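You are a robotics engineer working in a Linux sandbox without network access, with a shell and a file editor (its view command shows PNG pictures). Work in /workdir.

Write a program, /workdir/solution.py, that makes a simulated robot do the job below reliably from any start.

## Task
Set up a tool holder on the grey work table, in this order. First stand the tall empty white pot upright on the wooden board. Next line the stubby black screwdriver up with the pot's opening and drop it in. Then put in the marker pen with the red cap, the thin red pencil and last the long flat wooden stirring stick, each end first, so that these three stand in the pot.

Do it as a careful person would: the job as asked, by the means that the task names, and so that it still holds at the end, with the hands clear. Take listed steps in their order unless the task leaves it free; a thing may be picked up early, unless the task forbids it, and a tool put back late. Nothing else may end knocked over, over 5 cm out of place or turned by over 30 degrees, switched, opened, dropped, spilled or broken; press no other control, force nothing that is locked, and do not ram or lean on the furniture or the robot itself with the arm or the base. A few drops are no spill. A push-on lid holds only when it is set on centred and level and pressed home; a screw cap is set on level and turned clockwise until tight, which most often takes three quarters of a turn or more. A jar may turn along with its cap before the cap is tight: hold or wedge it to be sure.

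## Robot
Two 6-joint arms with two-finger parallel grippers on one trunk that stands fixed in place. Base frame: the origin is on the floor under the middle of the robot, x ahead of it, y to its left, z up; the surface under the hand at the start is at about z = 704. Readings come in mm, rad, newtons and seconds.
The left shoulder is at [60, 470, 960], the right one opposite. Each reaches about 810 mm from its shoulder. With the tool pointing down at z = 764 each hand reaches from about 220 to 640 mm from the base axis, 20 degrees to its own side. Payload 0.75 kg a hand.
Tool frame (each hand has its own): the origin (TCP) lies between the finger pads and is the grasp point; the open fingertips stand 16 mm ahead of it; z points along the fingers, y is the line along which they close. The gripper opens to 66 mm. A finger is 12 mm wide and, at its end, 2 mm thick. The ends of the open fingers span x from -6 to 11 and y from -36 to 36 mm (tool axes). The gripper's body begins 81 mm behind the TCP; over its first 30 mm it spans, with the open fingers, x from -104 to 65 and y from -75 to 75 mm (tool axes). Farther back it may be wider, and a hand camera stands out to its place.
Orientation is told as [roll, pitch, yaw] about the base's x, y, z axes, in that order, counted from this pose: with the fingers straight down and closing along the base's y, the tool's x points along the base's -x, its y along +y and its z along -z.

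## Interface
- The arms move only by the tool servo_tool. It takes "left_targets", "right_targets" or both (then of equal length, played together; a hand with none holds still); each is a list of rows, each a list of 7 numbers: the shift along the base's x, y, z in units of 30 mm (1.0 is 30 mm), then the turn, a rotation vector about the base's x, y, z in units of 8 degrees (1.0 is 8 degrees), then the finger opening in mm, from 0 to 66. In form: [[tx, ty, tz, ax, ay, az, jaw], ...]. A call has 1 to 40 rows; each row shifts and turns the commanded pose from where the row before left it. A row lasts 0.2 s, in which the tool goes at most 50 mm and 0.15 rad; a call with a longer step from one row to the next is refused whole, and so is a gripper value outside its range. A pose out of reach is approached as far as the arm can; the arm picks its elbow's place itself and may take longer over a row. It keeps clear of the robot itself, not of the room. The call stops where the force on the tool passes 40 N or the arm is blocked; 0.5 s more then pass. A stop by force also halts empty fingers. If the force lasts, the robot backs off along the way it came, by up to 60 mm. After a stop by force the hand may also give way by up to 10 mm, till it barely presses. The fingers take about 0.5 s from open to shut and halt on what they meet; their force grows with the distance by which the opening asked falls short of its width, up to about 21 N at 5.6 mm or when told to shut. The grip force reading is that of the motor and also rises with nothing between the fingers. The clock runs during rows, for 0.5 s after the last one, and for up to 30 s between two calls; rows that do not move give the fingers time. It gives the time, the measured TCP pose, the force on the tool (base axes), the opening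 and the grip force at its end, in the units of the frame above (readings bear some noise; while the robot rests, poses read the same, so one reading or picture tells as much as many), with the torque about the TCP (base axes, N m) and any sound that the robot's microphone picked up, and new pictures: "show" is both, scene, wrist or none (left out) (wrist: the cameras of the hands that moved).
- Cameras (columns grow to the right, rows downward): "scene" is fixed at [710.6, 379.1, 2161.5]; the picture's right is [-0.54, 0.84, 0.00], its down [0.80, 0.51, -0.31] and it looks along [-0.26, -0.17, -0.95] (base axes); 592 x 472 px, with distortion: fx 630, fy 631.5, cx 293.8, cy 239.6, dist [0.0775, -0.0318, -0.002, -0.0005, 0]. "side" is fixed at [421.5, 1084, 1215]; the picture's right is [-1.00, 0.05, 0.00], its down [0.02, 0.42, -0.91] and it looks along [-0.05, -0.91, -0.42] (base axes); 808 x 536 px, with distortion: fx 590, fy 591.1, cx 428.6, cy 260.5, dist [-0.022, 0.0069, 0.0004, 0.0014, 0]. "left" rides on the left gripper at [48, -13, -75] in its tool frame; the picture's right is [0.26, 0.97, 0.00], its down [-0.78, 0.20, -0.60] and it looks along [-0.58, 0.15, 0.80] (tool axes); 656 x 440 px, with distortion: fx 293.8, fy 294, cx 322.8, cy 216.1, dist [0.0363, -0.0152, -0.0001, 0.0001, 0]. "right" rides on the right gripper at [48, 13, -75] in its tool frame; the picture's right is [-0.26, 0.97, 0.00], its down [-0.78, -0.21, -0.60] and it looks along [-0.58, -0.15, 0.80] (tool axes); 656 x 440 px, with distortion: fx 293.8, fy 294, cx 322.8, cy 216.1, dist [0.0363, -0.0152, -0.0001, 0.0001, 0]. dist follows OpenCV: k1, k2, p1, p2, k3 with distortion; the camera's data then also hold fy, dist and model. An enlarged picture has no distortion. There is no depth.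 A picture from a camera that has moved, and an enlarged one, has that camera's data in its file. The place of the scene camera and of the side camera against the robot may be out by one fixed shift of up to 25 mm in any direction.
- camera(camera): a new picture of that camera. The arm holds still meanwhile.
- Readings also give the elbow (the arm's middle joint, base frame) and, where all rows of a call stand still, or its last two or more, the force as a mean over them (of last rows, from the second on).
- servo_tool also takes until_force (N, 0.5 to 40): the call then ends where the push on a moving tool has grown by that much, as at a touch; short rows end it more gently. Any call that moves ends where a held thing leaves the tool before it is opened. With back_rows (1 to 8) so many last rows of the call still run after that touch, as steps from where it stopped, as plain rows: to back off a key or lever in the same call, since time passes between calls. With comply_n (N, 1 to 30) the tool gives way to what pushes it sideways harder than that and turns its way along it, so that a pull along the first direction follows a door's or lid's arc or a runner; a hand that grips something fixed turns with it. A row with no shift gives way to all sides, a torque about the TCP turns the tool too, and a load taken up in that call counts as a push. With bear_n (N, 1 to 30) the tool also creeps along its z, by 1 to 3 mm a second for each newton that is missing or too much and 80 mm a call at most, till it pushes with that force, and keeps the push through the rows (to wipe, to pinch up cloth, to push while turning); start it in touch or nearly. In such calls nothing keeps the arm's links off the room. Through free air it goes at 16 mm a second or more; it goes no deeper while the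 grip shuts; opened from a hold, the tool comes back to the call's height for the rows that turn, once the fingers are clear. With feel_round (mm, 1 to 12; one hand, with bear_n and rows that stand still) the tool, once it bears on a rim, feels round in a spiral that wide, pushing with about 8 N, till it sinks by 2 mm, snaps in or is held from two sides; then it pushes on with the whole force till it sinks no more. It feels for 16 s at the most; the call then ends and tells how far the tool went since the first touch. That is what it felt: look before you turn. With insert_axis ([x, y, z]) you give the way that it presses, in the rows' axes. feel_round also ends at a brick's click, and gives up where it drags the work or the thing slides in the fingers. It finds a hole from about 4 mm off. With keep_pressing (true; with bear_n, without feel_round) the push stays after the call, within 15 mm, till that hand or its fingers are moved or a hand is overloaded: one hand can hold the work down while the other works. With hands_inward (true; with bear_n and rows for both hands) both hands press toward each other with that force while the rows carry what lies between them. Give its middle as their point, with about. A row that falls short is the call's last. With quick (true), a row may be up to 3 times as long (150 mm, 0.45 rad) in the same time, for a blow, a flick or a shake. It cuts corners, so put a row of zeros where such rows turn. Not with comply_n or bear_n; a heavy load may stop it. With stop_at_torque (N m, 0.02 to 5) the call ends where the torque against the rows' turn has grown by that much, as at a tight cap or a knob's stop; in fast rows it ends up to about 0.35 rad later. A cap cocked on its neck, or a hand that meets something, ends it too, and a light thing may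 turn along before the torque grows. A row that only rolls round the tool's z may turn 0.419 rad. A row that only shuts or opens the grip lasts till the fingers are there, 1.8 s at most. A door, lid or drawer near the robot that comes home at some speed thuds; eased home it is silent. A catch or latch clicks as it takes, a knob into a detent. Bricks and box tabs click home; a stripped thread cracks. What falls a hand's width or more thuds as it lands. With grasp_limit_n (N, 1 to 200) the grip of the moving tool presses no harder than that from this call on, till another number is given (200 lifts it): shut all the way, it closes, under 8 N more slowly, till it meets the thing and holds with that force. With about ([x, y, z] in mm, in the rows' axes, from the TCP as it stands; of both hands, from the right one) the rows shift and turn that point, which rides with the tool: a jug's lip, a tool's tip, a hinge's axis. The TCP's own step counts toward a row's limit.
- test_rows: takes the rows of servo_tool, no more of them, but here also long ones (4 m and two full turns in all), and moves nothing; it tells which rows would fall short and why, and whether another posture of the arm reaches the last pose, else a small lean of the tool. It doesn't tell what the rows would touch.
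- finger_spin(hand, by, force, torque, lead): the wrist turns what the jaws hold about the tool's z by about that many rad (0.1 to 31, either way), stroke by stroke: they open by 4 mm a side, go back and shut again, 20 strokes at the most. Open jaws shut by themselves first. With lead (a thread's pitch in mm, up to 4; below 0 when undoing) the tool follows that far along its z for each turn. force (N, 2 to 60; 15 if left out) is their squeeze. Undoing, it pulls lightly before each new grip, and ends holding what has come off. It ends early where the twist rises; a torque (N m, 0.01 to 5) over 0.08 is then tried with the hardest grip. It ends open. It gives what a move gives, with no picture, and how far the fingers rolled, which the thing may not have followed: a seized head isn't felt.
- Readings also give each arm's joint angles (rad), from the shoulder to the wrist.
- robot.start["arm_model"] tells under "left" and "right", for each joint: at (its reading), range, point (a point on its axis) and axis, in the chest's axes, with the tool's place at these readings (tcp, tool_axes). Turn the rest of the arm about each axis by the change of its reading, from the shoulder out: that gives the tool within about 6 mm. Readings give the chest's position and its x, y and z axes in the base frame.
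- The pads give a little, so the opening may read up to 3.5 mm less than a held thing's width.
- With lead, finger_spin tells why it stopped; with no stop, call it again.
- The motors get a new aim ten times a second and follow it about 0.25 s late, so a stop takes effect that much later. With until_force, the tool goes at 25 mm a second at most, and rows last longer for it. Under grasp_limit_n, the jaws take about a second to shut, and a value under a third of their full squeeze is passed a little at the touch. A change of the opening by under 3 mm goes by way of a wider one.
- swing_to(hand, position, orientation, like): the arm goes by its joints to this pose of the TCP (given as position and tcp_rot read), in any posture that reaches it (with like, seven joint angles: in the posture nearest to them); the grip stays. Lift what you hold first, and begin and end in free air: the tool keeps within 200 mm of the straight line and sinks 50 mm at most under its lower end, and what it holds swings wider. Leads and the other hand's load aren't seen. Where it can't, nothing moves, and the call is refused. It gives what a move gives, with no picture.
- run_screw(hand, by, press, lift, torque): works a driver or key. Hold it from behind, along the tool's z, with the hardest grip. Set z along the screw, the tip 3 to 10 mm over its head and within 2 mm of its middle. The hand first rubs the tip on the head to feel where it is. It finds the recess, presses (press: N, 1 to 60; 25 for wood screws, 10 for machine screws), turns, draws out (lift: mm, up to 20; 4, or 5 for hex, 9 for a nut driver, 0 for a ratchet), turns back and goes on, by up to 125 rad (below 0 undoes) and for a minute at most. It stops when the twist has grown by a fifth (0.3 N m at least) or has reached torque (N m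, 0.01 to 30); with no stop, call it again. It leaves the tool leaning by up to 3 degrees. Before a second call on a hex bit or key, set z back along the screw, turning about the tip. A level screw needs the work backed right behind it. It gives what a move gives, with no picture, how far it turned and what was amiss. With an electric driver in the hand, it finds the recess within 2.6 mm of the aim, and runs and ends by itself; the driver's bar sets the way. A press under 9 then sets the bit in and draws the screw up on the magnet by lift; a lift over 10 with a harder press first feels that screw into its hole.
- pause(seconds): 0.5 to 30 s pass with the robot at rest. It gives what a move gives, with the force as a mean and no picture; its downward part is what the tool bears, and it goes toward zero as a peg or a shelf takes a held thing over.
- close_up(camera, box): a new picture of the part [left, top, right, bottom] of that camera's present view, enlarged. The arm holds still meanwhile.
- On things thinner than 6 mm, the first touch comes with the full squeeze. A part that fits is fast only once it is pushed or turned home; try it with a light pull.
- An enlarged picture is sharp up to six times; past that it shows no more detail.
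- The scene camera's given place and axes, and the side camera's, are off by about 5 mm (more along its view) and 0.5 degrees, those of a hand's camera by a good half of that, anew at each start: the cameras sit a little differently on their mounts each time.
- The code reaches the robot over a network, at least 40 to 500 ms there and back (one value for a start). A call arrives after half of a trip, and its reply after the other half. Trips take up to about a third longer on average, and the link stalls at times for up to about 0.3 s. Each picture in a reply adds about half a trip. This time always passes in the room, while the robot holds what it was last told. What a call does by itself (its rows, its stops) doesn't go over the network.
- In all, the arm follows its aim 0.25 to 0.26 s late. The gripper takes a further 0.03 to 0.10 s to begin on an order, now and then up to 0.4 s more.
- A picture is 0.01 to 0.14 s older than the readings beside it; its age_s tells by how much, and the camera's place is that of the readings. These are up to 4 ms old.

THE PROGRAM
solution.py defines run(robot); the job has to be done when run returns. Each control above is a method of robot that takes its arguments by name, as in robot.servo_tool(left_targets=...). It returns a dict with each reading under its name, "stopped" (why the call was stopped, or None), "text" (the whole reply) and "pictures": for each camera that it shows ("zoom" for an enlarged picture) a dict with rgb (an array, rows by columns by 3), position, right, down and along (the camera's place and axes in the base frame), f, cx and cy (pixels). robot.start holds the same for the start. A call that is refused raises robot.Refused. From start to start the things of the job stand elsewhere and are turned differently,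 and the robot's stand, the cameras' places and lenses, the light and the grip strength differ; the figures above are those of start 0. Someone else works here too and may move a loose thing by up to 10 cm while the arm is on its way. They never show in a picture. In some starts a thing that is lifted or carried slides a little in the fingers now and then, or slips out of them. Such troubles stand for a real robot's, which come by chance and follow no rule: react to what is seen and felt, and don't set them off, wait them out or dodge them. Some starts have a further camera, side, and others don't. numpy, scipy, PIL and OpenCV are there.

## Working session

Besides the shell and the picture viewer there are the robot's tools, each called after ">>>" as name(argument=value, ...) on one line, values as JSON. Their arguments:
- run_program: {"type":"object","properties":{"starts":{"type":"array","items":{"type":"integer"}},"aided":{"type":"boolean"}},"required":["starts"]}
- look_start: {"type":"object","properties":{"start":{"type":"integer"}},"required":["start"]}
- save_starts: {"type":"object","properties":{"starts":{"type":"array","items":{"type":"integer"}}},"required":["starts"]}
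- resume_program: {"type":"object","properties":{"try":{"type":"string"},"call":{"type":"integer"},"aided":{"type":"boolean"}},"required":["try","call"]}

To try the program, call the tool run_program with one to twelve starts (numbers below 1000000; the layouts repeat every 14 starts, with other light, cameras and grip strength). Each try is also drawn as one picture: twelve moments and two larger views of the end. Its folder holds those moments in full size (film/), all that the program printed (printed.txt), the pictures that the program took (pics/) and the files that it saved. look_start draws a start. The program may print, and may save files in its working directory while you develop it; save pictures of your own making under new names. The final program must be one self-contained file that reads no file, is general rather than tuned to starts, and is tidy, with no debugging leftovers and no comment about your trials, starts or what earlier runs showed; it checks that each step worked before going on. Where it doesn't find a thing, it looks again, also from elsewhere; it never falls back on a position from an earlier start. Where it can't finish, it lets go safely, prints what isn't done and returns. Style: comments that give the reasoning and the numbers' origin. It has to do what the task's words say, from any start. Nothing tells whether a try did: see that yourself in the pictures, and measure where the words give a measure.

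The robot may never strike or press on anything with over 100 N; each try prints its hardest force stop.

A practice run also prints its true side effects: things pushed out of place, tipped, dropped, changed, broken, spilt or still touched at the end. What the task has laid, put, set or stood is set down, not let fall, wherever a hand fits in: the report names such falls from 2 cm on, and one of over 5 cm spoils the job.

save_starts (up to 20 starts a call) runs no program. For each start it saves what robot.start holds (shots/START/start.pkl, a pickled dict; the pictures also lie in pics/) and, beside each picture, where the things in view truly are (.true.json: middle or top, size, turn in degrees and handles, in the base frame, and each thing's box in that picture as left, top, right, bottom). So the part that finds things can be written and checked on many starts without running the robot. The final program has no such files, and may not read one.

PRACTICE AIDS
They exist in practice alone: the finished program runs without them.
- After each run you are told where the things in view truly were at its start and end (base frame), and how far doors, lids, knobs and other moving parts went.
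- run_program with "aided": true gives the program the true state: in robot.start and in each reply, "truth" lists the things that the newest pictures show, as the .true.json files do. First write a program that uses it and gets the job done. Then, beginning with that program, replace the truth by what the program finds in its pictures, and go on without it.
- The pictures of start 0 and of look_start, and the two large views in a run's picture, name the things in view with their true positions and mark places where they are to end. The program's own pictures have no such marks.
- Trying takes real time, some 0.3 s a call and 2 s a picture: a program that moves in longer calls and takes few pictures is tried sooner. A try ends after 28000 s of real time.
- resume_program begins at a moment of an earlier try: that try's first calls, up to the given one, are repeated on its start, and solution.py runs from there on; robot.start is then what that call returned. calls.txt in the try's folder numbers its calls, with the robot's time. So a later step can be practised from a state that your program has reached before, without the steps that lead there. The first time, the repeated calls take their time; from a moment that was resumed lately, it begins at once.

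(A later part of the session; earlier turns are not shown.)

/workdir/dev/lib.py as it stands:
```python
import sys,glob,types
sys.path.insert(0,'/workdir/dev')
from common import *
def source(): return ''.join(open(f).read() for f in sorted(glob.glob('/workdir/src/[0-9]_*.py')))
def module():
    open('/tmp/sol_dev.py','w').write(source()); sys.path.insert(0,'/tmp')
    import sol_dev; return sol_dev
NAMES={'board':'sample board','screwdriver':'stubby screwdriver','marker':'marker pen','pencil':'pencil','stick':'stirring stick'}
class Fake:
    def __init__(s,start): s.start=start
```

```bash
cd /workdir; cat src/4_plan.py
```

```text
# ---------------------------------------------------------------------------------- planning

PARKED = np.array([-0.3, -0.5, 1.9, 0.0, 1.6, 0.0])     # folded up, out of the scene camera's way
CARRY_HEIGHT = 50.0         # of the pot's foot: clears anything that lies on the table
PINCH_DEPTH = 28.0          # of the fingertips below the rim
HOVER = 48.0                # of the fingertips for the last look, well over the joints' sag
JAW_PLAYS = ((13.0, 0.0), (7.0, 0.6))   # (gap beside a thing as the fingers come down, its cost)
RELEASE_PLAY = 6.0          # beside a thing as they let it go within the pot
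FALLS = (0, 6, 12, 17, 30)  # heights over the pot's floor at which a thing may be let go
BACK_OFF = 35.0             # takes the fingertips past the thing that they have let go
SIGHT = unit(np.array([-0.4, 0.0, 1.0]))        # a sight line that passes clear of the fingers


def slanted(azimuth, slant):
    """Tool axes with the fingers slanted from straight down towards the camera's side."""
    return about_z(azimuth + np.pi) @ about_y(np.pi + slant)


def backed_off(tools):
    return tools @ pose(position=-BACK_OFF * UP)


def cheapest(costs, count):
    order = np.argsort(costs)[:count]
    return order[np.isfinite(costs[order])]


class Room:
    """Where everything was last seen, and the space that this leaves."""

    def __init__(self, arms):
        self.shoulders = [arm.shoulder for arm in arms]
        self.board = None           # pose of its middle
        self.pot = None             # middle of its foot
        self.things = {}            # shape: pose of its middle
        self.failed = []            # tool poses at which a pinch has failed
        self.top = self.clutter = np.zeros((1, 1))      # maps of the work area, from map_table

    def map_table(self, view):
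        """Note where the table top is, and where it shows something that is no part of the job."""
        bare, seen = view.plan_view(view.colours["table"], TABLE, WORK_AREA, MAP_CELL)
        bare = cv2.morphologyEx((bare > 0.5).astype(np.uint8), cv2.MORPH_OPEN, np.ones((5, 5)))
        self.top = cv2.fillConvexPoly(np.zeros_like(bare), cv2.convexHull(cv2.findNonZero(bare)), 1)
        cells = grid(*map(np.arange, bare.shape), [0]) * MAP_CELL + [*WORK_AREA[0], TABLE]
        # In a slanting view the pot and its shadow cover the table far beyond its foot.
        known = ((self.from_things(cells) < 30) | (inside_board(self.board, cells) > -30)
                 | within(self.pot, 160)(cells)).reshape(bare.shape)
        odd = ((self.top > bare) & (seen > 0) & ~known).astype(np.float32)
        self.clutter = cv2.morphologyEx(odd, cv2.MORPH_OPEN, np.ones((4, 4)))

    @staticmethod
    def look_up(chart, points):
        cells = np.moveaxis((points[..., :2] - WORK_AREA[0]) / MAP_CELL, -1, 0)
        return map_coordinates(chart, cells, order=0)

    def on_open_table(self, points):
        return (self.look_up(self.top, points) > 0) & ~within(self.pot, POT_RIM_RADIUS)(points)

    def from_thing(self, shape, points):
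        offset = points - self.things[shape][:3, 3]
        x = offset @ self.things[shape][:3, 0]
        square = np.abs(np.einsum("...i,...i", offset, offset) - x**2)
        return np.minimum.reduce([np.sqrt(square + (x - x.clip(start, end))**2) - radius
                                  for start, end, radius in shape.profile])

    def from_things(self, points, without=None):
        gaps = [self.from_thing(shape, points) for shape in self.things if shape is not without]
        return np.minimum.reduce(gaps + [np.full(points.shape[:-1], 1e3)])

    def from_pot(self, points):
        if self.pot is None:
            return np.full(points.shape[:-1], 1e3)
        x, y, z = np.moveaxis(points - self.pot, -1, 0)
        return np.hypot(np.hypot(x, y) - wall_radius(z), shortfall(POT_HEIGHT, z)) - POT_WALL / 2

    def from_holder(self, points):
        """Distance from the pot and all that stands in it."""
        contents = [self.from_thing(shape, points) for shape in filter(self.in_pot, TOOLS)]
        return np.minimum.reduce([self.from_pot(points)] + contents)

    def from_robot(self, points):
        x, y, z = np.moveaxis(points, -1, 0)
        plate = np.hypot(shortfall(PLATFORM_FRONT, x), shortfall(PLATFORM_TOP, z))
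        return np.minimum.reduce([plate] + [np.hypot(x - s[0], y - s[1]) - 100
                                            for s in self.shoulders])

    def clearance(self, points, without=None):
        """Least distance of each set of points from all but the table and the board."""
        return np.minimum.reduce([self.from_things(points, without), self.from_pot(points),
                                  self.from_robot(points)]).min(axis=-1)

    def headroom(self, points):
        """Height over whatever lies flat, with unknown things taken as 120 mm tall."""
        unknown = TABLE + 120 * self.look_up(self.clutter, points)
        return points[..., 2] - np.maximum(support_height(self.board, points), unknown)

    def crowding(self, points):
        """Cost of reaching in among unknown things; never infinite, as they may be mere stains."""
        return shortfall(self.headroom(points), -3).mean(axis=-1)

    def in_pot(self, shape):
        return (shape in self.things and
                np.linalg.norm(self.things[shape][:2, 3] - self.pot[:2]) < POT_RIM_RADIUS)

    def move_pot(self, pot):
        """Note a new place of the pot; what is in it goes along."""
        for shape in [s for s in self.things if self.pot is not None and self.in_pot(s)]:
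            self.things[shape] = shifted(self.things[shape], pot - self.pot)
        self.pot = pot


def plan_route(arm, room, goal, load):
    """Joint waypoints to a goal: direct if clear, else raised or turned aside at either end.

    The margin of 75 mm covers the 30 to 40 mm by which the soft joints trail below their command,
    and the corners that they cut. Next to an end that is tighter, the gap only has to grow. The
    pot tips easily, so its gap is judged on its own and no other tight spot can excuse it.
    """
    points = np.vstack([arm.hand_points(arm.jaw, 25), load])
    detours = grid([0, -0.25, 0.25], [0, -0.1, -0.2, -0.35, -0.55], [0], [0], [0], [0])
    routes = []
    for pair in sorted(product(detours, repeat=2), key=lambda pair: np.abs(pair).sum()):
        corners = np.array([arm.joints, arm.joints + pair[0], goal + pair[1], goal])
        corners[1:3, 1] = corners[1:3, 1].clip(min=PARKED[1])
        path = np.vstack([np.linspace(a, b, count) for a, b, count
                          in zip(corners, corners[1:], (10, 50, 10))])
        swept = transform(arm.tool_pose(path), points)
        gaps = np.stack([np.minimum(room.clearance(swept), room.headroom(swept).min(axis=1)),
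                         room.from_holder(swept).min(axis=1)], -1)
        way = np.linalg.norm(np.diff(swept, axis=0), axis=-1).mean(axis=1)
        way = np.r_[0, np.cumsum(way)][:, None]
        wanted = np.minimum(gaps[0] + 0.3 * way, gaps[-1] + 0.3 * (way[-1] - way)).clip(max=79) - 4
        routes.append(((gaps - wanted).min(), corners))
        if routes[-1][0] >= 0:
            break
    spare, waypoints = max(routes, key=lambda route: route[0])
    if spare < -25:
        raise Setback("no clear way for the arm")
    return waypoints


def viewpoints(arm, room, target, distance):
    """Tool poses from which the hand's camera sees the target, with their costs."""
    axes = slanted(*grid(circle(24), np.arange(-28, 53, 10) * DEG).T)
    tools = pose(axes, target - axes @ (distance * SIGHT + arm.camera_mount[:3, 3]))
    points = transform(tools, arm.hand_points(OPEN, 25))
    free = np.minimum(room.clearance(points), room.headroom(points).min(axis=1))
    return tools, arm.strain(tools[None]) + tightness(free, 45, 70)


def plan_look(arms, room, target, distance, unlike=None):
    """Arm and tool pose for a look at the target from above, if asked turned against a view."""
    options = []
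    for arm, farther in product(arms, (0, 50, 100, 150)):
        tools, costs = viewpoints(arm, room, target, distance + farther)
        oblique = np.arccos(np.clip(-tools[:, 2, :3] @ SIGHT, -1, 1))
        detour = np.abs(arm.solve(tools) - arm.joints)
        costs = costs + (oblique / 0.35) ** 2 + 0.3 * detour.max(axis=1) + farther / 100
        if unlike is not None:      # so that the fingers hide other parts
            costs += 3 * (tools[:, :3, 1] @ unlike.camera[:3, 0]) ** 2
        options.append((costs.min(), arm, tools[costs.argmin()]))
    cost, arm, tool = min(options, key=lambda option: option[0])
    if np.isinf(cost):
        raise Setback("no viewpoint within reach")
    return arm, tool


def plan_calibration(arm, room, count=6):
    """Views of the board whose postures differ most, since that tells the joints' errors apart."""
    tools, costs = viewpoints(arm, room, room.board[:3, 3], 320)
    lowest = transform(tools, arm.hand_points(OPEN, 25))[..., 2].min(axis=1)
    postures = arm.solve(tools[(costs < 0.8) & (lowest > TABLE + POT_HEIGHT + 50)])
    if len(postures) < count:
        raise Setback("the board is out of reach")
    weights = np.array([3, 3, 2, 2, 2, 1])      # evens out the joints' ranges over these views
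    chosen = [postures[np.abs(postures[:, 3:] - arm.joints[3:]).max(axis=1).argmin()]]
    while len(chosen) < count:
        apart = np.linalg.norm((postures[:, None] - chosen) * weights, axis=-1).min(axis=1)
        chosen.append(postures[apart.argmax()])
    return sorted(chosen, key=lambda q: q[5])


def plan_pot(arms, room):
    """Arm and tool poses (from the pot's foot) at both ends of the move, and where it ends.

    The pot is too wide for the jaws, so they pinch its wall. Leaning the fingers within the
    wall's plane, or stopping short of the board's middle, adds reach where that is needed.
    """
    taper = np.arctan2(POT_RIM_RADIUS - POT_FLOOR_RADIUS, POT_HEIGHT - POT_FLOOR)
    where, flip, lean, spin, short = grid(circle(24), [-1, 1], np.arange(-30, 31, 15) * DEG,
                                          np.arange(-90, 91, 30) * DEG, [0, 12, 24]).T
    axes = about_y(np.pi + taper) @ about_z(flip * np.pi / 2) @ about_y(lean)
    height = POT_HEIGHT - PINCH_DEPTH
    grips = pose(axes, [wall_radius(height), 0, height] - FINGERTIP[2] * axes[..., 2])
    first, last = pose(about_z(where)) @ grips, pose(about_z(where + spin)) @ grips
    options = []
    for arm in arms:
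        middle = room.board[:3, 3] + BOARD[2] / 2 * UP
        targets = middle + short[:, None] * unit((arm.shoulder - middle) * [1, 1, 0])
        path = np.array([shifted(tools, place + rise * UP) for rise in (0, CARRY_HEIGHT + 25)
                         for tools, place in ((first, room.pot), (last, targets))])
        costs = arm.strain(path) + 2 * lean**2 + 0.1 * spin**2 + short / 30
        for i in cheapest(costs, 150):
            points = transform(path[:2, i], arm.hand_points(OPEN, 25))
            options.append((costs[i] + room.crowding(points).sum()
                            + tightness(room.from_robot(points).min(), 15, 50)
                            + tightness(room.from_things(points).min(), 0, 20),
                            arm, first[i], last[i], targets[i]))
    if not options or np.isinf(min(option[0] for option in options)):
        raise Setback("no arm reaches both the pot and the board")
    return min(options, key=lambda option: option[0])[1:]


def stances(shape):
    """Poses in which a thing may be let go, +x end first, in a pot at the origin; with costs."""
    if shape is SCREWDRIVER:
        # In the opening, with its handle over the middle and as low as the hand allows. Tilted
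        # by 20 degrees it lands with its tip near the wall and has room to lie down.
        heights, axis = np.arange(100, 171, 10), heading(0.0, 20 * DEG)
        middles = heights[:, None] * UP - shape.grip * axis
        return along(middles, np.tile(-axis, (len(heights), 1))), (heights - 100) / 40
    # With its foot on the floor and its top just short of the wall. Leaning by about 17 degrees
    # and squarely to the wall, it does not slide off. It has to be let go past the tilt at which
    # it would still stand on its end, or it may rock back and topple across the pot.
    askew = [0] if shape is MARKER else [-12, 0, 12]        # the round marker would roll off
    x, y, gap = grid(np.arange(-12, 37, 6), askew, [3, 6, 9, 14]).T
    foot, azimuth = np.c_[x, y], np.zeros(len(x))
    lean = lean_angle(shape, foot, azimuth)
    tilt = lean - gap / POT_HEIGHT
    costs = (((lean - 17 * DEG) / (14 * DEG)) ** 2 + np.abs(gap - 6) / 30 + np.abs(y) / 60
             + 2 * ramp(tilt - shape.height / shape.length, 8 * DEG, -3 * DEG) ** 2)
    return standing(shape, np.zeros(3), foot, azimuth, tilt, 1), costs


def places_in_pot(shape, room):
    """The stances, the turns round the pot's axis, and the cost of each pair of these."""
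    poses, costs = stances(shape)
    turns = pose(about_z(circle(24)), room.pot)
    if shape is SCREWDRIVER:
        # It will lie across the floor with its handle on the side that it leans to. The side
        # away from the marker's arm has to stay free: there that arm stands the marker best.
        marker = room.things.get(MARKER, turns[0])[:3, 3]
        shoulder = min(room.shoulders, key=lambda point: np.linalg.norm(point - marker))
        away = unit((room.pot - shoulder) * [1, 1, 0])
        return poses, turns, costs[:, None] + 3 * ramp(turns[:, :3, 0] @ away, -0.4, 1) ** 2
    centres, radii = shape.spheres()
    points = transform(turns @ poses[:, None], centres)
    way_down = np.array([points + rise * UP for rise in range(0, 150, 10)])
    costs = np.tile(costs[:, None], len(turns))
    for other in filter(room.in_pot, TOOLS):
        # The hand is good to about 5 mm. What stands gets twice the berth, as a touch upsets it.
        gaps = (room.from_thing(other, way_down) - radii).min(axis=(0, -1))
        costs += 5 * tightness(gaps, -6, 14 if other is SCREWDRIVER else 30)
    return poses, turns, costs - costs.min(initial=1e3)


@dataclass
class Grip:
    """A way to hold a long thing."""
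    arm: Arm
    shape: Shape
    end: int                # +1 or -1: the end that goes in first
    tool: np.ndarray        # the tool's pose in the thing's frame
    bend: int               # of the wrist, which cannot change while the thing is held
    cost: float

    @property
    def load(self):
        """Points along the held thing, in the tool frame."""
        return transform(np.linalg.inv(self.tool), self.shape.spheres()[0])

    def approach(self, place):
        """Tool poses over the lying thing: at the pinch, just above it, and for the last look."""
        rises = 0, self.shape.height / 2 + 15, self.shape.height / 2 + HOVER
        return np.array([shifted(place @ self.tool, rise * UP) for rise in rises])

    def opening(self, room, place):
        """Cost of coming down over the lying thing, and the opening of the jaws to do it with."""
        path, options = self.approach(place), []
        for play, cost in JAW_PLAYS:
            jaw = self.shape.width + 2 * play
            points = transform(path, self.arm.hand_points(jaw, 11))
            # Fingers that land on the board's edge can still take a thing that stands out above it.
            for margin, penalty in ((7, 2.0), (1, 4.0 if self.shape.height > BOARD[2] else np.inf)):
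                cost += penalty if np.any(support_height(room.board, points[0], margin)
                                          > points[0, :, 2].clip(min=TABLE) + 5) else 0
            options.append((cost + room.crowding(points[0])
                            + 3 * tightness(room.clearance(points, self.shape).min(), -1, 16), jaw))
        return min(options)

    def picking_cost(self, room, place):
        path = self.approach(place)
        # A pinch within 45 mm or 35 degrees of one that has failed is likely to fail too.
        failures = sum(np.linalg.norm((tool - path[0]) * [50, 50, 50, 1]) < 45
                       for tool in room.failed)
        cost = self.cost + self.arm.strain(path, self.bend) + 2 * failures
        return cost + self.opening(room, place)[0] if np.isfinite(cost) else cost

    def foot_height(self, tool):
        foot = np.array([[self.end * self.shape.length / 2, 0, 0]])
        return transform(tool @ np.linalg.inv(self.tool), foot)[..., 0, 2]

    def over_rim(self, room, release):
        """The pose straight above the release pose at which the thing's foot clears the rim."""
        rise = room.pot[2] + POT_HEIGHT + 35 - self.foot_height(release)
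        return shifted(release, np.multiply.outer(rise, UP))


def all_grips(arms, shape):
    """Flipped, the camera looks along the table rather than down on it, which is second best.
    Leaning the hand sideways adds reach but lifts one fingertip, which is the last resort."""
    grips, ends = [], (1,) if shape is SCREWDRIVER else (1, -1)
    for arm, end, (rank, slant), flipped, lean in product(arms, ends, enumerate(shape.slants),
                                                          (0, 1), (0, -1, 1)):
        axes = slanted(np.pi * (end < 0), slant * DEG)
        tip = np.array([-end * shape.grip, 0, shape.grip_height - shape.height / 2])
        tool = (pose(turn([lean * 15 * DEG, 0, 0])) @ pose(axes, tip - axes @ FINGERTIP)
                @ pose(about_z(np.pi * flipped)))
        cost = 0.2 * rank + 0.5 * flipped + 1.5 * abs(lean)
        grips += [Grip(arm, shape, end, tool, bend, cost) for bend in (1, -1)]
    return grips


def plan_release(room, grip, fall, poses, turns, costs):
    """Cheapest tool pose that puts the held thing `fall` above one of the places, with its cost."""
    hand = grip.arm.hand_points(grip.shape.width + 2 * RELEASE_PLAY, 11)
    # Only the short marker takes the fingertips into the pot, as near to the wall as itself.
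    leeway = 6 * (hand[:, 2] > -10) * (grip.shape is MARKER)
    rolls = turn(np.multiply.outer(circle(24), [1.0, 0, 0])) @ about_z(np.pi * (grip.end < 0))
    useful = cheapest(costs.min(axis=1), 45)
    tools = shifted(poses[useful, None] @ pose(rolls) @ grip.tool, fall * UP)
    # The pot is round, so the hand's gap to it is the same for all turns.
    gaps = (room.from_pot(transform(tools, hand) + room.pot) + leeway).min(axis=-1)
    stance, roll = np.nonzero(gaps >= 8)
    if not len(stance):
        return np.inf, None
    tools = (turns @ tools[stance, roll, None]).reshape(-1, 4, 4)
    # With its edge to the rim, the flat stick would twist round and fall across the pot.
    edge_on = 5 * np.sin(circle(24)) ** 2 * (grip.shape is STICK)
    hand_costs = 2 * tightness(gaps, 8, 14) + edge_on
    costs = (costs[useful[stance]] + hand_costs[stance, roll, None]).ravel()
    path = np.array([tools, backed_off(tools), grip.over_rim(room, tools)])
    costs = costs + grip.arm.strain(path, grip.bend)
    best = np.inf, None
    for i in cheapest(costs, 400):
        if costs[i] < best[0]:
            points = transform(np.array([*path[:2, i], shifted(tools[i], 25 * UP)]), hand)
            gap = min(room.from_things(points, grip.shape).min(), room.from_robot(points).min(),
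                      room.from_pot(points[1:]).min() + 8)
            best = min(best, (costs[i] + 3 * tightness(gap, 4, 20), tools[i]), key=lambda b: b[0])
    return best


def plan_grip(arms, room, shape):
    """The grip that is best for picking a thing up and letting it go: cost, grip, release pose."""
    options, places = [], places_in_pot(shape, room)
    for grip in all_grips(arms, shape):
        cost = grip.picking_cost(room, room.things[shape])
        # Only where the hand does not fit in is a thing let go above the floor.
        options += [(cost + 1.2 * (fall / 10) ** 1.5, grip, fall) for fall in FALLS]
    best = np.inf, None, None
    for cost, grip, fall in sorted(options, key=lambda option: option[0]):
        if cost + 0.3 < best[0]:
            more, release = plan_release(room, grip, fall, *places)
            if cost + more < best[0]:
                best = cost + more, grip, release
    return best


def plan_regrip(arms, room, shape):
    """Where to lay an awkward thing so as to grip it better: cost, the grip till there, place."""
    here, grips = room.things[shape], all_grips(arms, shape)
    x, y, azimuth = grid(*[np.arange(-256, 257, 32) + at for at in here[:2, 3]], circle(18)).T
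    spots = lying(shape, None)(np.c_[x, y, azimuth])
    # The thing and the fingers round it need a patch of bare table.
    lengthwise = np.linspace(-1, 1, 9) * (shape.length / 2 + 20)
    patch = transform(spots, grid(lengthwise, [-40, 0, 40], [0]))
    spots = spots[(room.on_open_table(patch) & (room.headroom(patch) > 0)
                   & (inside_board(room.board, patch) < 0)).all(axis=1)
                  & (room.clearance(patch, shape) > 15)]
    places = places_in_pot(shape, room)
    reach = np.array([grip.arm.strain(grip.approach(spots), grip.bend) for grip in grips]).T
    # Any grip will do to take it there; from there, only the plain ones are worth the detour.
    first = reach + [grip.picking_cost(room, here) - grip.cost for grip in grips]
    second = reach + [grip.cost + plan_release(room, grip, 0, *places)[0]
                      if grip.cost < 1 else np.inf for grip in grips]
    costs = (first.min(axis=1) + second.min(axis=1)
             + np.linalg.norm(spots[:, :3, 3] - here[:3, 3], axis=1) / 200
             + 0.3 * (1 - spots[:, :3, 0] @ here[:3, 0]))
    best = np.inf, None, None
    for i in cheapest(costs, 40):
        pair = first[i].argmin(), second[i].argmin()
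        cramped = sum(grips[k].picking_cost(room, spots[i]) - grips[k].cost - reach[i, k]
                      for k in pair)
        best = min(best, (costs[i] + cramped, grips[pair[0]], spots[i]), key=lambda b: b[0])
    return best
```

```bash
cd /workdir; cat src/2_arm.py; cat dev/harness.py; cat dev/tinpot.py; cat dev/ed.py; ls runs
```

```text
# -------------------------------------------------------------------------------------- arms

FINGERTIP = np.array([-6.0, 0.0, 16.0])     # the corner that is lowest when the fingers slant
OPEN = 66.0


def block(near, far):
    """Corners of a block between two rectangles, each given as (z, x from, x to, y from, y to)."""
    return np.array([[x, y, z] for z, x0, x1, y0, y1 in (near, far)
                     for x in (x0, x1) for y in (y0, y1)], float)


def surface_points(corners, spacing):
    """Points on the faces of a block, about `spacing` apart."""
    corners = corners.reshape(2, 2, 2, 3)
    counts = [int(np.linalg.norm(np.diff(corners, axis=k), axis=-1).max() / spacing) + 2
              for k in range(3)]
    t = grid(*[np.linspace(0, 1, n) for n in counts])
    t = t[((t == 0) | (t == 1)).any(axis=1)]
    w = np.stack([1 - t, t], -1)
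    return np.einsum("ni,nj,nk,ijkd->nd", w[:, 0], w[:, 1], w[:, 2], corners)


def finger_blocks(jaw):
    """The wedge-shaped fingers in the tool frame, as enlarged side pictures show them."""
    blocks = []
    for side in (-1, 1):
        stations = [(z, -half, half, side * (jaw / 2), side * (jaw / 2 + thick))
                    for z, half, thick in ((16, 6, 2), (-18, 19, 19), (-52, 31, 25), (-81, 22, 25))]
        blocks += [block(a, b) for a, b in zip(stations, stations[1:])]
    return blocks


class Arm:
    """Kinematics and motion of one arm. Joint vectors hold true angles: reading plus offset."""

    def __init__(self, robot, side):
        self.robot, self.side, self.reading, self.jaw = robot, side, robot.start, OPEN
        model = robot.start["arm_model"][side]
        joints = np.array(model["point"]) + robot.start["chest position"]
        self.shoulder, upper, fore = joints[1], joints[3] - joints[1], joints[5] - joints[3]
        hand = np.subtract(model["tcp"], model["point"][5])
        self.lengths = np.linalg.norm([upper, fore, hand], axis=1)
        self.sign = model["axis"][0][2]             # the roll joints of the two arms are mirrored
        outward = np.cross(model["axis"][1], UP)
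        self.crank = np.arctan2(upper @ outward, upper[2]) - model["at"][1]

        # The margin covers the offsets and the sag. With a nearly straight elbow (third joint)
        # the arm cannot follow tool rows and its force reading runs wild.
        self.limits = np.delete(model["range"], 2, axis=0) + [0.15, -0.15]
        self.limits[2, 0] = 0.68

        self.offsets, self.camera_error = np.zeros(6), np.eye(4)
        read_tool = self.tool_pose(self.joints)
        self.camera_mount = np.linalg.inv(read_tool) @ camera_pose(robot.start["pictures"][side])
        y = self.camera_mount[1, 3]
        self.body = [block((-81, -33, 33, -75, 75), (-111, -33, 33, -75, 75)),      # finger rail
                     block((-89, -90, -60, -24, 24), (-140, -104, -30, -24, 24)),   # bracket
                     block((-67, 46, 58, y - 10, y + 10), (-92, 33, 74, y - 10, y + 10)),  # camera
                     block((-111, -32, 32, -32, 32), (-225, -40, 40, -40, 40))]     # wrist

    @property
    def joints(self):
        return np.delete(self.reading[self.side + "_joint angles"], 2) + self.offsets

    @property
    def tool(self):
        return self.tool_pose(self.joints)

    @property
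    def opening(self):
        return self.reading[self.side + "_gripper_width"]

    @property
    def holding(self):
        return self.jaw == 0 and self.opening > 1.0

    @property
    def push(self):
        """Downward push at the TCP in N, as the joint that lifts the upper arm feels it.

        The force reading, which acts at the wrist, swings by 20 N with the friction of all the
        joints. This one joint's share is steady to half a newton while the tool sinks freely.
        """
        _, wrist, tool = self.skeleton(self.joints)
        axis = np.cross(wrist - self.shoulder, UP)
        torque = np.cross(wrist - self.shoulder, self.reading[self.side + "_ft_force"])
        return axis @ torque / (axis @ np.cross(tool[:3, 3] - self.shoulder, UP))

    def skeleton(self, q):
        """Elbow, wrist and tool pose."""
        plane = about_z(self.sign * q[..., 0])
        elbow = self.shoulder + self.lengths[0] * (plane @ about_y(q[..., 1] + self.crank))[..., 2]
        fore = plane @ about_y(q[..., 1] + q[..., 2])
        wrist = elbow + self.lengths[1] * fore[..., 2]
        axes = (fore @ about_z(self.sign * q[..., 3]) @ about_y(q[..., 4])
                @ about_z(self.sign * q[..., 5]))
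        return elbow, wrist, pose(axes, wrist + self.lengths[2] * axes[..., 2])

    def tool_pose(self, q):
        return self.skeleton(q)[2]

    def solve(self, tool, bend=1):
        """Joints for a tool pose, elbow up; a pose too far off comes out with a straight elbow.

        The wrist has two ways to any pose: bent forward (bend = 1) or backward (-1).
        """
        upper, fore, hand = self.lengths
        w = tool[..., :3, 3] - hand * tool[..., :3, 2] - self.shoulder
        span = np.clip(np.linalg.norm(w, axis=-1), 50, upper + fore - 0.1)
        azimuth = np.arctan2(w[..., 1], w[..., 0])
        lift = (np.arctan2(np.hypot(w[..., 0], w[..., 1]), w[..., 2])
                - np.arccos((upper**2 + span**2 - fore**2) / (2 * upper * span)))
        fold = np.arccos((span**2 - upper**2 - fore**2) / (2 * upper * fore))
        m = np.swapaxes(about_z(azimuth) @ about_y(lift + fold), -1, -2) @ tool[..., :3, :3]
        return np.stack([self.sign * azimuth, lift - self.crank, fold + self.crank,
                         self.sign * np.arctan2(bend * m[..., 1, 2], bend * m[..., 0, 2]),
                         bend * np.arccos(np.clip(m[..., 2, 2], -1, 1)),
                         self.sign * np.arctan2(bend * m[..., 2, 1], -bend * m[..., 2, 0])], -1)

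    def strain(self, tools, bend=1):
        """Cost of passing through these poses (first axis): 0 if easy, inf if out of reach.

        Near a straight wrist its two rolls swing widely for small moves, and the robot refuses
        to swing a load through there. A forearm that is rolled far makes for long swings.
        """
        q = self.solve(tools, bend)
        margin = np.minimum(q - self.limits[:, 0], self.limits[:, 1] - q).min(axis=(0, -1))
        wrist_bend, forearm_roll = np.abs(q[..., 4]).min(axis=0), q[0, ..., 3]
        costs = (tightness(margin, 0, 0.2) + 1.5 * tightness(wrist_bend, 0.25, 0.5)
                 + 0.1 * forearm_roll**2)
        return np.where(np.ptp(q, axis=0).max(axis=-1) < 1.5, costs, np.inf)

    def hand_points(self, jaw, spacing):
        """Points on the hand; so dense along the fingertips' edges that no wall slips between."""
        fingers = finger_blocks(jaw)
        edges = [np.linspace(b[:4], b[4:], int(150 / spacing)).reshape(-1, 3) for b in fingers[::3]]
        return np.vstack([surface_points(b, spacing) for b in fingers + self.body[:3]]
                         + [surface_points(self.body[3], 2 * spacing)] + edges)

    def solids(self):
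        """Convex parts of the whole arm as it stands, to blank it out in pictures."""
        elbow, wrist, tool = self.skeleton(self.joints)
        cube = 50 * grid([-1, 1], [-1, 1], [-1, 1])
        return ([transform(tool, b) for b in finger_blocks(self.opening) + self.body]
                + [np.vstack([a + cube, elbow + cube]) for a in (self.shoulder, wrist)])

    def fingers(self):
        """The parts that show in the hand's own camera: the front two thirds of each finger."""
        return [transform(self.tool, b) for b in finger_blocks(self.opening) if b[:, 2].min() > -60]

    def true_camera(self, read_camera, read_joints):
        correction = (self.tool_pose(read_joints + self.offsets)
                      @ np.linalg.inv(self.tool_pose(read_joints)))
        return correction @ read_camera @ self.camera_error

    def swing(self, goal):
        """Go straight through joint space, in legs so short that the robot needs no detour."""
        change = np.abs(goal - self.joints)
        count = int(max(change[:3].max() / 0.5, change[3:5].max(), change[5] / 1.6)) + 1
        for q in np.linspace(self.joints, goal, count + 1)[1:]:
            read = self.tool_pose(q - self.offsets)
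            angles = Rotation.from_matrix(read[:3, :3] @ about_y(np.pi)).as_euler("xyz")
            try:
                self.take(self.robot.swing_to(
                    hand=self.side, position=read[:3, 3].tolist(), orientation=angles.tolist(),
                    like=np.insert(q - self.offsets, 2, 0.0).tolist()))
            except self.robot.Refused:
                # The robot swings only in free air. Unless the wrist has to pass through
                # straight, short lines can follow the same way.
                if q[4] * self.joints[4] < 0:
                    raise
                for tool in self.tool_pose(np.linspace(self.joints, q, 5)[1:]):
                    self.line(tool, 25)

    def take(self, reading):
        self.reading = reading
        if reading["stopped"]:
            raise Setback(reading["stopped"])

    def line(self, goal, step=12.0):
        """Move straight to a pose, `step` mm a row.

        Only the difference from the measured pose is sent. Whatever lead the command has over
        the soft joints is thus kept, and need not be known.
        """
        shift, spin = goal[:3, 3] - self.tool[:3, 3], rotvec_between(self.tool, goal)
        count = min(int(max(np.linalg.norm(shift), 300 * np.linalg.norm(spin)) / step) + 1, 40)
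        row = np.r_[shift / 30 / count, spin / (8 * DEG) / count, self.jaw].tolist()
        self.take(self.robot.servo_tool(**{self.side + "_targets": [row] * count}))

    def settle(self, goal, tolerance=2.5, step=12.0):
        """Move straight to a pose, then make up for what joint friction has held back."""
        for _ in range(3):
            self.line(goal, step)
            miss = np.linalg.norm(goal[:3, 3] - self.tool[:3, 3])
            if max(miss, 120 * np.linalg.norm(rotvec_between(self.tool, goal))) < tolerance:
                break

    def lower(self, goal, beyond=0.0):
        """Sink to a pose, or up to `beyond` past it, till it touches; returns the height left.

        A touch is a step that falls short while the push is 2.5 N over that of the free steps.
        Before any free step the limit is 14 N, twice the usual friction. The joints give 1 mm
        for 1.5 N, so the last steps of 3 mm press with 5 N at the most.
        """
        free, lead = [], 0.0
        for _ in range(40):
            left = self.tool[2, 3] - goal[2, 3]
            if left + beyond < 1.0:
                break
            step = min(left + beyond, np.clip(left / 2.5, 3, 10))
            self.line(shifted(goal, (left - step) * UP), 5.0)
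            behind = self.tool[2, 3] - goal[2, 3] - (left - step)
            lead += behind
            if behind < 0.35 * step:
                free, lead = free + [self.push], 0.0
            elif self.push > (np.median(free) + 2.5 if free else 14.0):
                # Ease off, or the fingers drag as they shut and the arm springs as they open.
                self.line(shifted(self.tool, max(self.push / 1.5, min(lead, 14)) * UP))
                break
        return self.tool[2, 3] - goal[2, 3]

    def rise(self, height):
        """Go straight up by at least this much. Some 20 mm of command only take up friction."""
        start = self.tool
        for _ in range(6):
            risen = self.tool[2, 3] - start[2, 3]
            if risen < height:
                self.line(shifted(start, (risen + 12) * UP), 6.5)

    def set_jaw(self, jaw, rows=1):
        """Open or shut at rest, gradually if over several rows."""
        widths = np.r_[np.linspace(min(self.opening, OPEN), jaw, rows + 1)[1:], jaw].clip(0, OPEN)
        self.jaw = jaw
        self.reading = self.robot.servo_tool(
            **{self.side + "_targets": [[0.0] * 6 + [float(w)] for w in widths]})

# ---- development harness (not part of the final program)
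import pickle as _pickle, builtins as _builtins, traceback as _traceback
_LOG=[]; _NOTES=open('notes.txt','w')
np.set_printoptions(precision=2,suppress=True,linewidth=170)
def note(*a): print(*a,file=_NOTES,flush=True)
def _push(h,r):
    a=copy([a for a in _JOB[-1].arms if a.side==h][0]); a.reading=r; return a.push
def _short(t): return '%s %s y%s t%s %s;'%(t['name'].split()[-1][:5],np.array(t['centre']).astype(int),t.get('yaw'),t.get('tilt'),np.array(t.get('foot_top_z',[])).astype(int))
def peek(job,arm,tag):
    job.hand_view(arm)
    note('PEEK',tag,*[_short(t) for t in _LOG[-1][2].get('truth') or [] if 'board' not in t['name'] and 'centre' in t and np.hypot(*(t['centre'][:2]-job.room.pot[:2]))<110])
class _Proxy:
    def __init__(s,r):
        s._r=r; s.Refused=r.Refused; s.start={k:v for k,v in r.start.items() if k!='truth'}; _LOG.append(('start',{},r.start))
    def __getattr__(s,n):
        def call(**k):
            try: r=getattr(s._r,n)(**k)
            except s._r.Refused as e:
                _LOG.append((n,k,{'refused':str(e)})); note('#%d'%(len(_LOG)-1),n,'REFUSED',e,np.array(k.get('like',[]))); raise
            _LOG.append((n,k,r))
            h=k.get('hand') or ('left' if 'left_targets' in k else 'right' if 'right_targets' in k else None)
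            if h: note('  #%d'%(len(_LOG)-1),n,h[0],len(k.get(h+'_targets',[])),'t%.1f'%r['t'],np.array(r[h+'_position']).round(0),np.delete(r[h+'_joint angles'],2),'F',np.array(r[h+'_ft_force']).round(0),'P%.1f'%_push(h,r),'w',r[h+'_gripper_width'],(r['stopped'] or '').replace('; the commanded pose now lies on the row\'s line, as far along as the tool got','').replace('the force on the tool changed by as much as was asked','TOUCH'),'OUTOFREACH' if 'out of reach' in r['text'] else '')
            else: note('  #%d'%(len(_LOG)-1),n,k)
            return {a:b for a,b in r.items() if a!='truth'}
        return call
_VIEWS=[]; _init=View.__init__; _JOB=[]; _jinit=Job.__init__
def _job_init(s,r): _jinit(s,r); _JOB.append(s)
Job.__init__=_job_init
def _view_init(s,picture,camera,solids=(),board=None):
    import sys; _init(s,picture,camera,solids,board); f=sys._getframe(2); stack=[]
    while f and f.f_code.co_name!='run': stack.append(f.f_code.co_name); f=f.f_back
    r=_JOB[-1].room
    _VIEWS.append(dict(call=len(_LOG)-1,picture=picture,camera=camera,solids=solids,board=board,stack=stack,pot=r.pot,things={k.name:v for k,v in r.things.items()},truth=_LOG[-1][2].get('truth'),offsets=[a.offsets for a in _JOB[-1].arms]))
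    g=getattr(_JOB[-1],'grip',None); tr=_LOG[-1][2].get('truth') or []
    for t in tr:
        if g is not None and g.arm.jaw==0 and g.shape.name in t['name']:
            P=g.arm.tool@np.linalg.inv(g.tool); R=g.arm.tool[:3,:3]
            note('HELD',t['name'],'middle off (tool axes)',(np.array(t['centre'])-P[:3,3])@R,'tilt',t.get('tilt'),'expected %.0f'%np.degrees(np.arcsin(abs(P[2,0]))),'z',t.get('foot_top_z'))
        if 'inspect' in stack and any(k.name in t['name'] for k in TOOLS) and np.hypot(*(t['centre'][:2]-r.pot[:2]))<90 or t['name']=='mixing pot' and ('inspect' in stack or 'carry_pot' in stack):
            note('TRUE',t['name'],t['centre'],'yaw',t.get('yaw'),'tilt',t.get('tilt'),t.get('foot_top_z'))
View.__init__=_view_init
_STATES=[]; _RESUME=None
def _wrap(name):
    f=getattr(Job,name)
    def g(s,*a):
        global _RESUME
        key=a[0].name if a else name
        if _RESUME:
            if _RESUME['key']!=key: return
            st,_RESUME=_RESUME,None
            for arm,(o,c,m) in zip(s.arms,st['arms']): arm.offsets,arm.camera_error,arm.camera_mount=o,c,m
            by={t.name:t for t in TOOLS}
            s.scene_fix=st['fix']; s.room.board=st['board']; s.room.pot=st['pot']; s.room.things={by[k]:v for k,v in st['things'].items()}; s.lifted=[by[k] for k in st['lifted']]
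        _STATES.append(dict(key=key,call=sum('refused' not in r for _,_,r in _LOG)-1,arms=[(x.offsets,x.camera_error,x.camera_mount) for x in s.arms],fix=s.scene_fix,board=s.room.board,pot=s.room.pot,things={k.name:v for k,v in s.room.things.items()},lifted=[k.name for k in s.lifted]))
        note('=====',key); note('STATE',len(_STATES)-1,key,'call',_STATES[-1]['call'])
        return f(s,*a)
    setattr(Job,name,g)
for _n in ('calibrate','stand_pot','put_in'): _wrap(_n)
def _after(owner,name,report,before=None):
    f=owner[name] if isinstance(owner,dict) else getattr(owner,name)
    def g(*a,**k):
        import sys; who=sys._getframe(1).f_code.co_name
        if before: before(who,*a)
        r=f(*a,**k); report(who,r,*a); return r
    owner.__setitem__(name,g) if isinstance(owner,dict) else setattr(owner,name,g)
def _pl(p): return '' if p is None else '%s %s'%(p[:3,3],p[:3,0])
_G=globals()
_after(_G,'find_pot',lambda w,r,*a: note('survey pot' if w=='survey' else 'refind pot' if w=='refind_pot' else 'hover pot',*r))
_after(_G,'find_lying',lambda w,r,s,*a: note('survey' if w in('survey','recheck_board') else w,s.name,r[0],_pl(r[1])))
_after(_G,'refind_lying',lambda w,r,s,v,b,p,*a: note('low look',s.name,r[0],(np.linalg.inv(p)@r[1])[:3,3]))
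_after(_G,'find_in_pot',lambda w,r,s,*a: note('in pot',s.name,r[0],_pl(r[1])))
_after(_G,'plan_regrip',lambda w,r,*a: note('REGRIP?',r[0],_pl(r[2])))
_after(_G,'plan_grip',lambda w,r,a,room,s: note('PLAN',s.name,*(['none'] if r[1] is None else [r[1].arm.side,'cost %.2f'%r[0],'end',r[1].end,'slant %.0f lean %.0f'%tuple(np.degrees(np.arcsin((room.things[s]@r[1].tool)[2,:2]))),'goal',_pl(r[2]@np.linalg.inv(r[1].tool))])))
_after(Arm,'lower',lambda w,r,*a: note({'lower_into_pot':'insert','pick_up':'touch'}.get(w,w),r))
_after(Job,'pick_up',lambda *a: None,lambda w,j,g: setattr(j,'grip',g))
def print(*a,**k):
    _builtins.print(*a,**k)
    if not k: note('!!!!!',*a)
_run=run
def run(robot):
    try: _run(_Proxy(robot))
    except Exception: note(_traceback.format_exc()); raise
    finally:
        _pickle.dump(_STATES,open('states.pkl','wb'))
        for v in _VIEWS: v['picture']=dict(v['picture'],rgb=cv2.imencode('.jpg',np.asarray(v['picture']['rgb'])[:,:,::-1],[cv2.IMWRITE_JPEG_QUALITY,96,cv2.IMWRITE_JPEG_SAMPLING_FACTOR,cv2.IMWRITE_JPEG_SAMPLING_FACTOR_444])[1])
        _pickle.dump(([(n,k,{a:b for a,b in r.items() if a!='pictures'}) for n,k,r in _LOG],_VIEWS),open('log.pkl','wb'))
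import sys,time; sys.path.insert(0,'/workdir/dev')
from views import *
ims=[];L=[]
for r in sum([runs(p) for p in sys.argv[1:]],[]):
    known=None
    for v in views(r,lambda v:'inspect' in v['stack']):
        if 'mixing pot' not in v['T']: continue
        view=mk(v); c=np.array(v['T']['mixing pot']['centre'],float); t0=time.time()
        s,pot=S.find_pot(view,v['board'],c[:2]+np.array([[-20],[20]])); off=np.r_[pot[:2]-c[:2],0]
        im,pr=crop(v,view,c+[0,0,50],110); out=''
        for sh in S.TOOLS:
            sc,P=S.find_in_pot(sh,view,pot,None if known is None else S.shifted(known,pot)); t=v['T'].get(NAMES[sh.name]); there=t is not None and np.hypot(*(t['centre']-c)[:2])<70
            if sh is S.SCREWDRIVER: known=S.shifted(P,-pot)
            if there:
                e=P[:3,3]-off-t['centre']; dy=(np.degrees(np.arctan2(P[1,0],P[0,0]))-t['yaw']+180)%360-180
                if sh is S.STICK: dy=(dy+90)%180-90
                out+=' | %.2f %3.0f %3.0f %3.0f y%4.0f'%(sc,*e,dy)
                a,b=pr(S.transform(P,np.array([[-.5,0,0],[.5,0,0]])*sh.length)); cv2.arrowedLine(im,tuple(map(int,a)),tuple(map(int,b)),(0,255,0),1,cv2.LINE_AA)
            else: out+=' | (%5.2f)               '%sc
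        print(r[:11].ljust(11),v['call'],out,'%.1fs'%(time.time()-t0)); ims.append(im); L.append(r+' #%d'%v['call'])
mont(ims,'/tmp/m.png',4,330,330,L)
def sub(f,a,b):
    s=open(f).read(); assert s.count(a)==1,(f,a,s.count(a)); open(f,'w').write(s.replace(a,b))
def between(f,a,b,new):
    s=open(f).read(); i=s.index(a); j=s.index(b,i) if b else len(s); open(f,'w').write(s[:i]+new+s[j:])
B,A,V,P,J=['/workdir/src/'+n for n in('1_base.py','2_arm.py','3_vision.py','4_plan.py','5_job.py')]
002_start3
003_start11
003_start13
003_start3
003_start9
004_start3
005_start3
006_start1
006_start3
007_start1
008_start15
009_start0
009_start15
009_start6
009_start9
010_start0
010_start15
010_start6
010_start9
011_start0
011_start15
011_start6
011_start9
012_start0
013_start21
013_start22
013_start24
013_start25
013_start26
013_start28
014_start20
014_start21
014_start22
014_start23
014_start25
014_start27
015_start29
015_start30
015_start31
015_start32
015_start33
015_start34
015_start35
015_start36
015_start37
015_start41
016_start29
016_start31
016_start42
016_start43
016_start44
016_start45
016_start46
016_start47
017_start48
017_start49
017_start50
017_start51
017_start52
017_start53
017_start54
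017_start55
018_start48
018_start55
019_start56
019_start57
019_start58
019_start59
019_start60
019_start61
019_start62
019_start63
019_start64
019_start65
019_start66
019_start67
```

```bash
cd /workdir; cat dev/views.py; echo ------; cat dev/tnear.py; echo ------; cat dev/n.sh; echo; cat dev/track.py; nproc; free -g; df -h /workdir | tail -1
```

```text
import sys,pickle,glob; sys.path.insert(0,'/workdir/dev')
from lib import *
S=module()
def views(run,pred):
    log,V=pickle.load(open('/workdir/runs/%s/log.pkl'%run,'rb'))
    for v in V:
        if pred(v):
            v['picture']['rgb']=cv2.imdecode(v['picture']['rgb'],1)[:,:,::-1]; v['run']=run
            v['T']={t['name']:t for t in v['truth'] or []}
            yield v
def mk(v): return S.View(v['picture'],v['camera'],v['solids'],v['board'])
def undist(v):
    p=v['picture']; im=p['rgb'][:,:,::-1].copy()
    if p.get('dist') is not None: im=cv2.undistort(im,np.array([[p['f'],0,p['cx']],[0,p.get('fy',p['f']),p['cy']],[0,0,1]]),np.array(p['dist'],float))
    return im
def crop(v,view,centre,half,k=2):
    im=undist(v); c=view.project(np.array(centre,float))
    M=np.array([[k,0,k*(half-c[0])],[0,k,k*(half-c[1])]],float)
    return cv2.warpAffine(im,M,(2*half*k,2*half*k),flags=cv2.INTER_CUBIC),(lambda P:(view.project(np.asarray(P,float))*k+M[:,2]).astype(np.int32))
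def runs(pat): return sorted(f.split('/')[-2] for f in glob.glob('/workdir/runs/%s/log.pkl'%pat))
------
import sys; sys.path.insert(0,'/workdir/dev')
from tplan import *
rng=np.random.default_rng(5); names=sys.argv[1].split(','); 
if len(sys.argv)>2: exec(sys.argv[2])
for sh in [t for t in S.TOOLS if t.name in names]:
  out=[]
  for s in range(14):
    d,T=load(s); arms,room=truth_room(d,T); room.pot=room.board[:3,3]+[0,0,6]
    for t in S.TOOLS[:S.TOOLS.index(sh)]: del room.things[t]
    if sh is not S.SCREWDRIVER: room.things[S.SCREWDRIVER]=S.along(room.pot+[0,0,20],S.heading(1.0))
    for k in range(2):
        while 1:
            p=room.pot[:2]+S.heading(rng.uniform(0,7))[:2]*rng.uniform(80,200); P=S.lying(sh,room.board)(np.array([[*p,rng.uniform(0,7)]]))[0]
            pts=S.transform(P,sh.spheres()[0])
            if room.clearance(pts,sh)>sh.width/2+3 and pts[:,0].min()>250 and p[0]<600: room.things[sh]=P; break
        c,g,rel=S.plan_grip(arms,room,sh); c2=S.plan_regrip(arms,room,sh)[0] if c>5 else np.inf
        out.append((np.linalg.norm(p-room.pot[:2]),abs(P[:2,0]@S.unit(p-room.pot[:2])),min(c,c2)))
  print(sh.name,' '.join('%.0f/%.1f:%s'%(a,b,'NONE' if np.isinf(c) else '%.0f'%c) for a,b,c in sorted(out)),flush=True)
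------
# n.sh run from-pattern [lines]
cut -c1-${W:-165} /workdir/runs/$1/notes.txt | grep -v "swing_to [lr] 0" | grep -v "camera {" | grep -v "^survey" | grep -v "^board check" | sed 's/servo_tool //; s/  */ /g' | awk "/$2/{p=1} p" | head -${3:-60}

import sys,pickle,numpy as np
log,V=pickle.load(open('/workdir/runs/%s/log.pkl'%sys.argv[1],'rb')); last={}
st={v['call']:v['stack'] for v in V}
for i,(n,k,r) in enumerate(log):
    if i not in st or i<int(sys.argv[2]): continue
    out=[]
    for t in r.get('truth') or []:
        if 'centre' not in t or not any(w in t['name'] for w in ('mixing','sample board','screwd','marker','pencil','stirring')): continue
        key=(tuple(int(x) for x in t['centre']),t.get('yaw'),t.get('tilt'))
        if last.get(t['name'])!=key: out.append('%s %s'%(t['name'].split()[-1],key)); last[t['name']]=key
    print(i,k.get('camera'),'/'.join(st[i][:2]),'pen seen' if any('marker' in t['name'] for t in r.get('truth') or []) else '',*out)
2
               total        used        free      shared  buff/cache   available
Mem:               3           0           3           0           0           3
Swap:              0           0           0
/dev/vda        252G  3.5G   78G   5% /
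```

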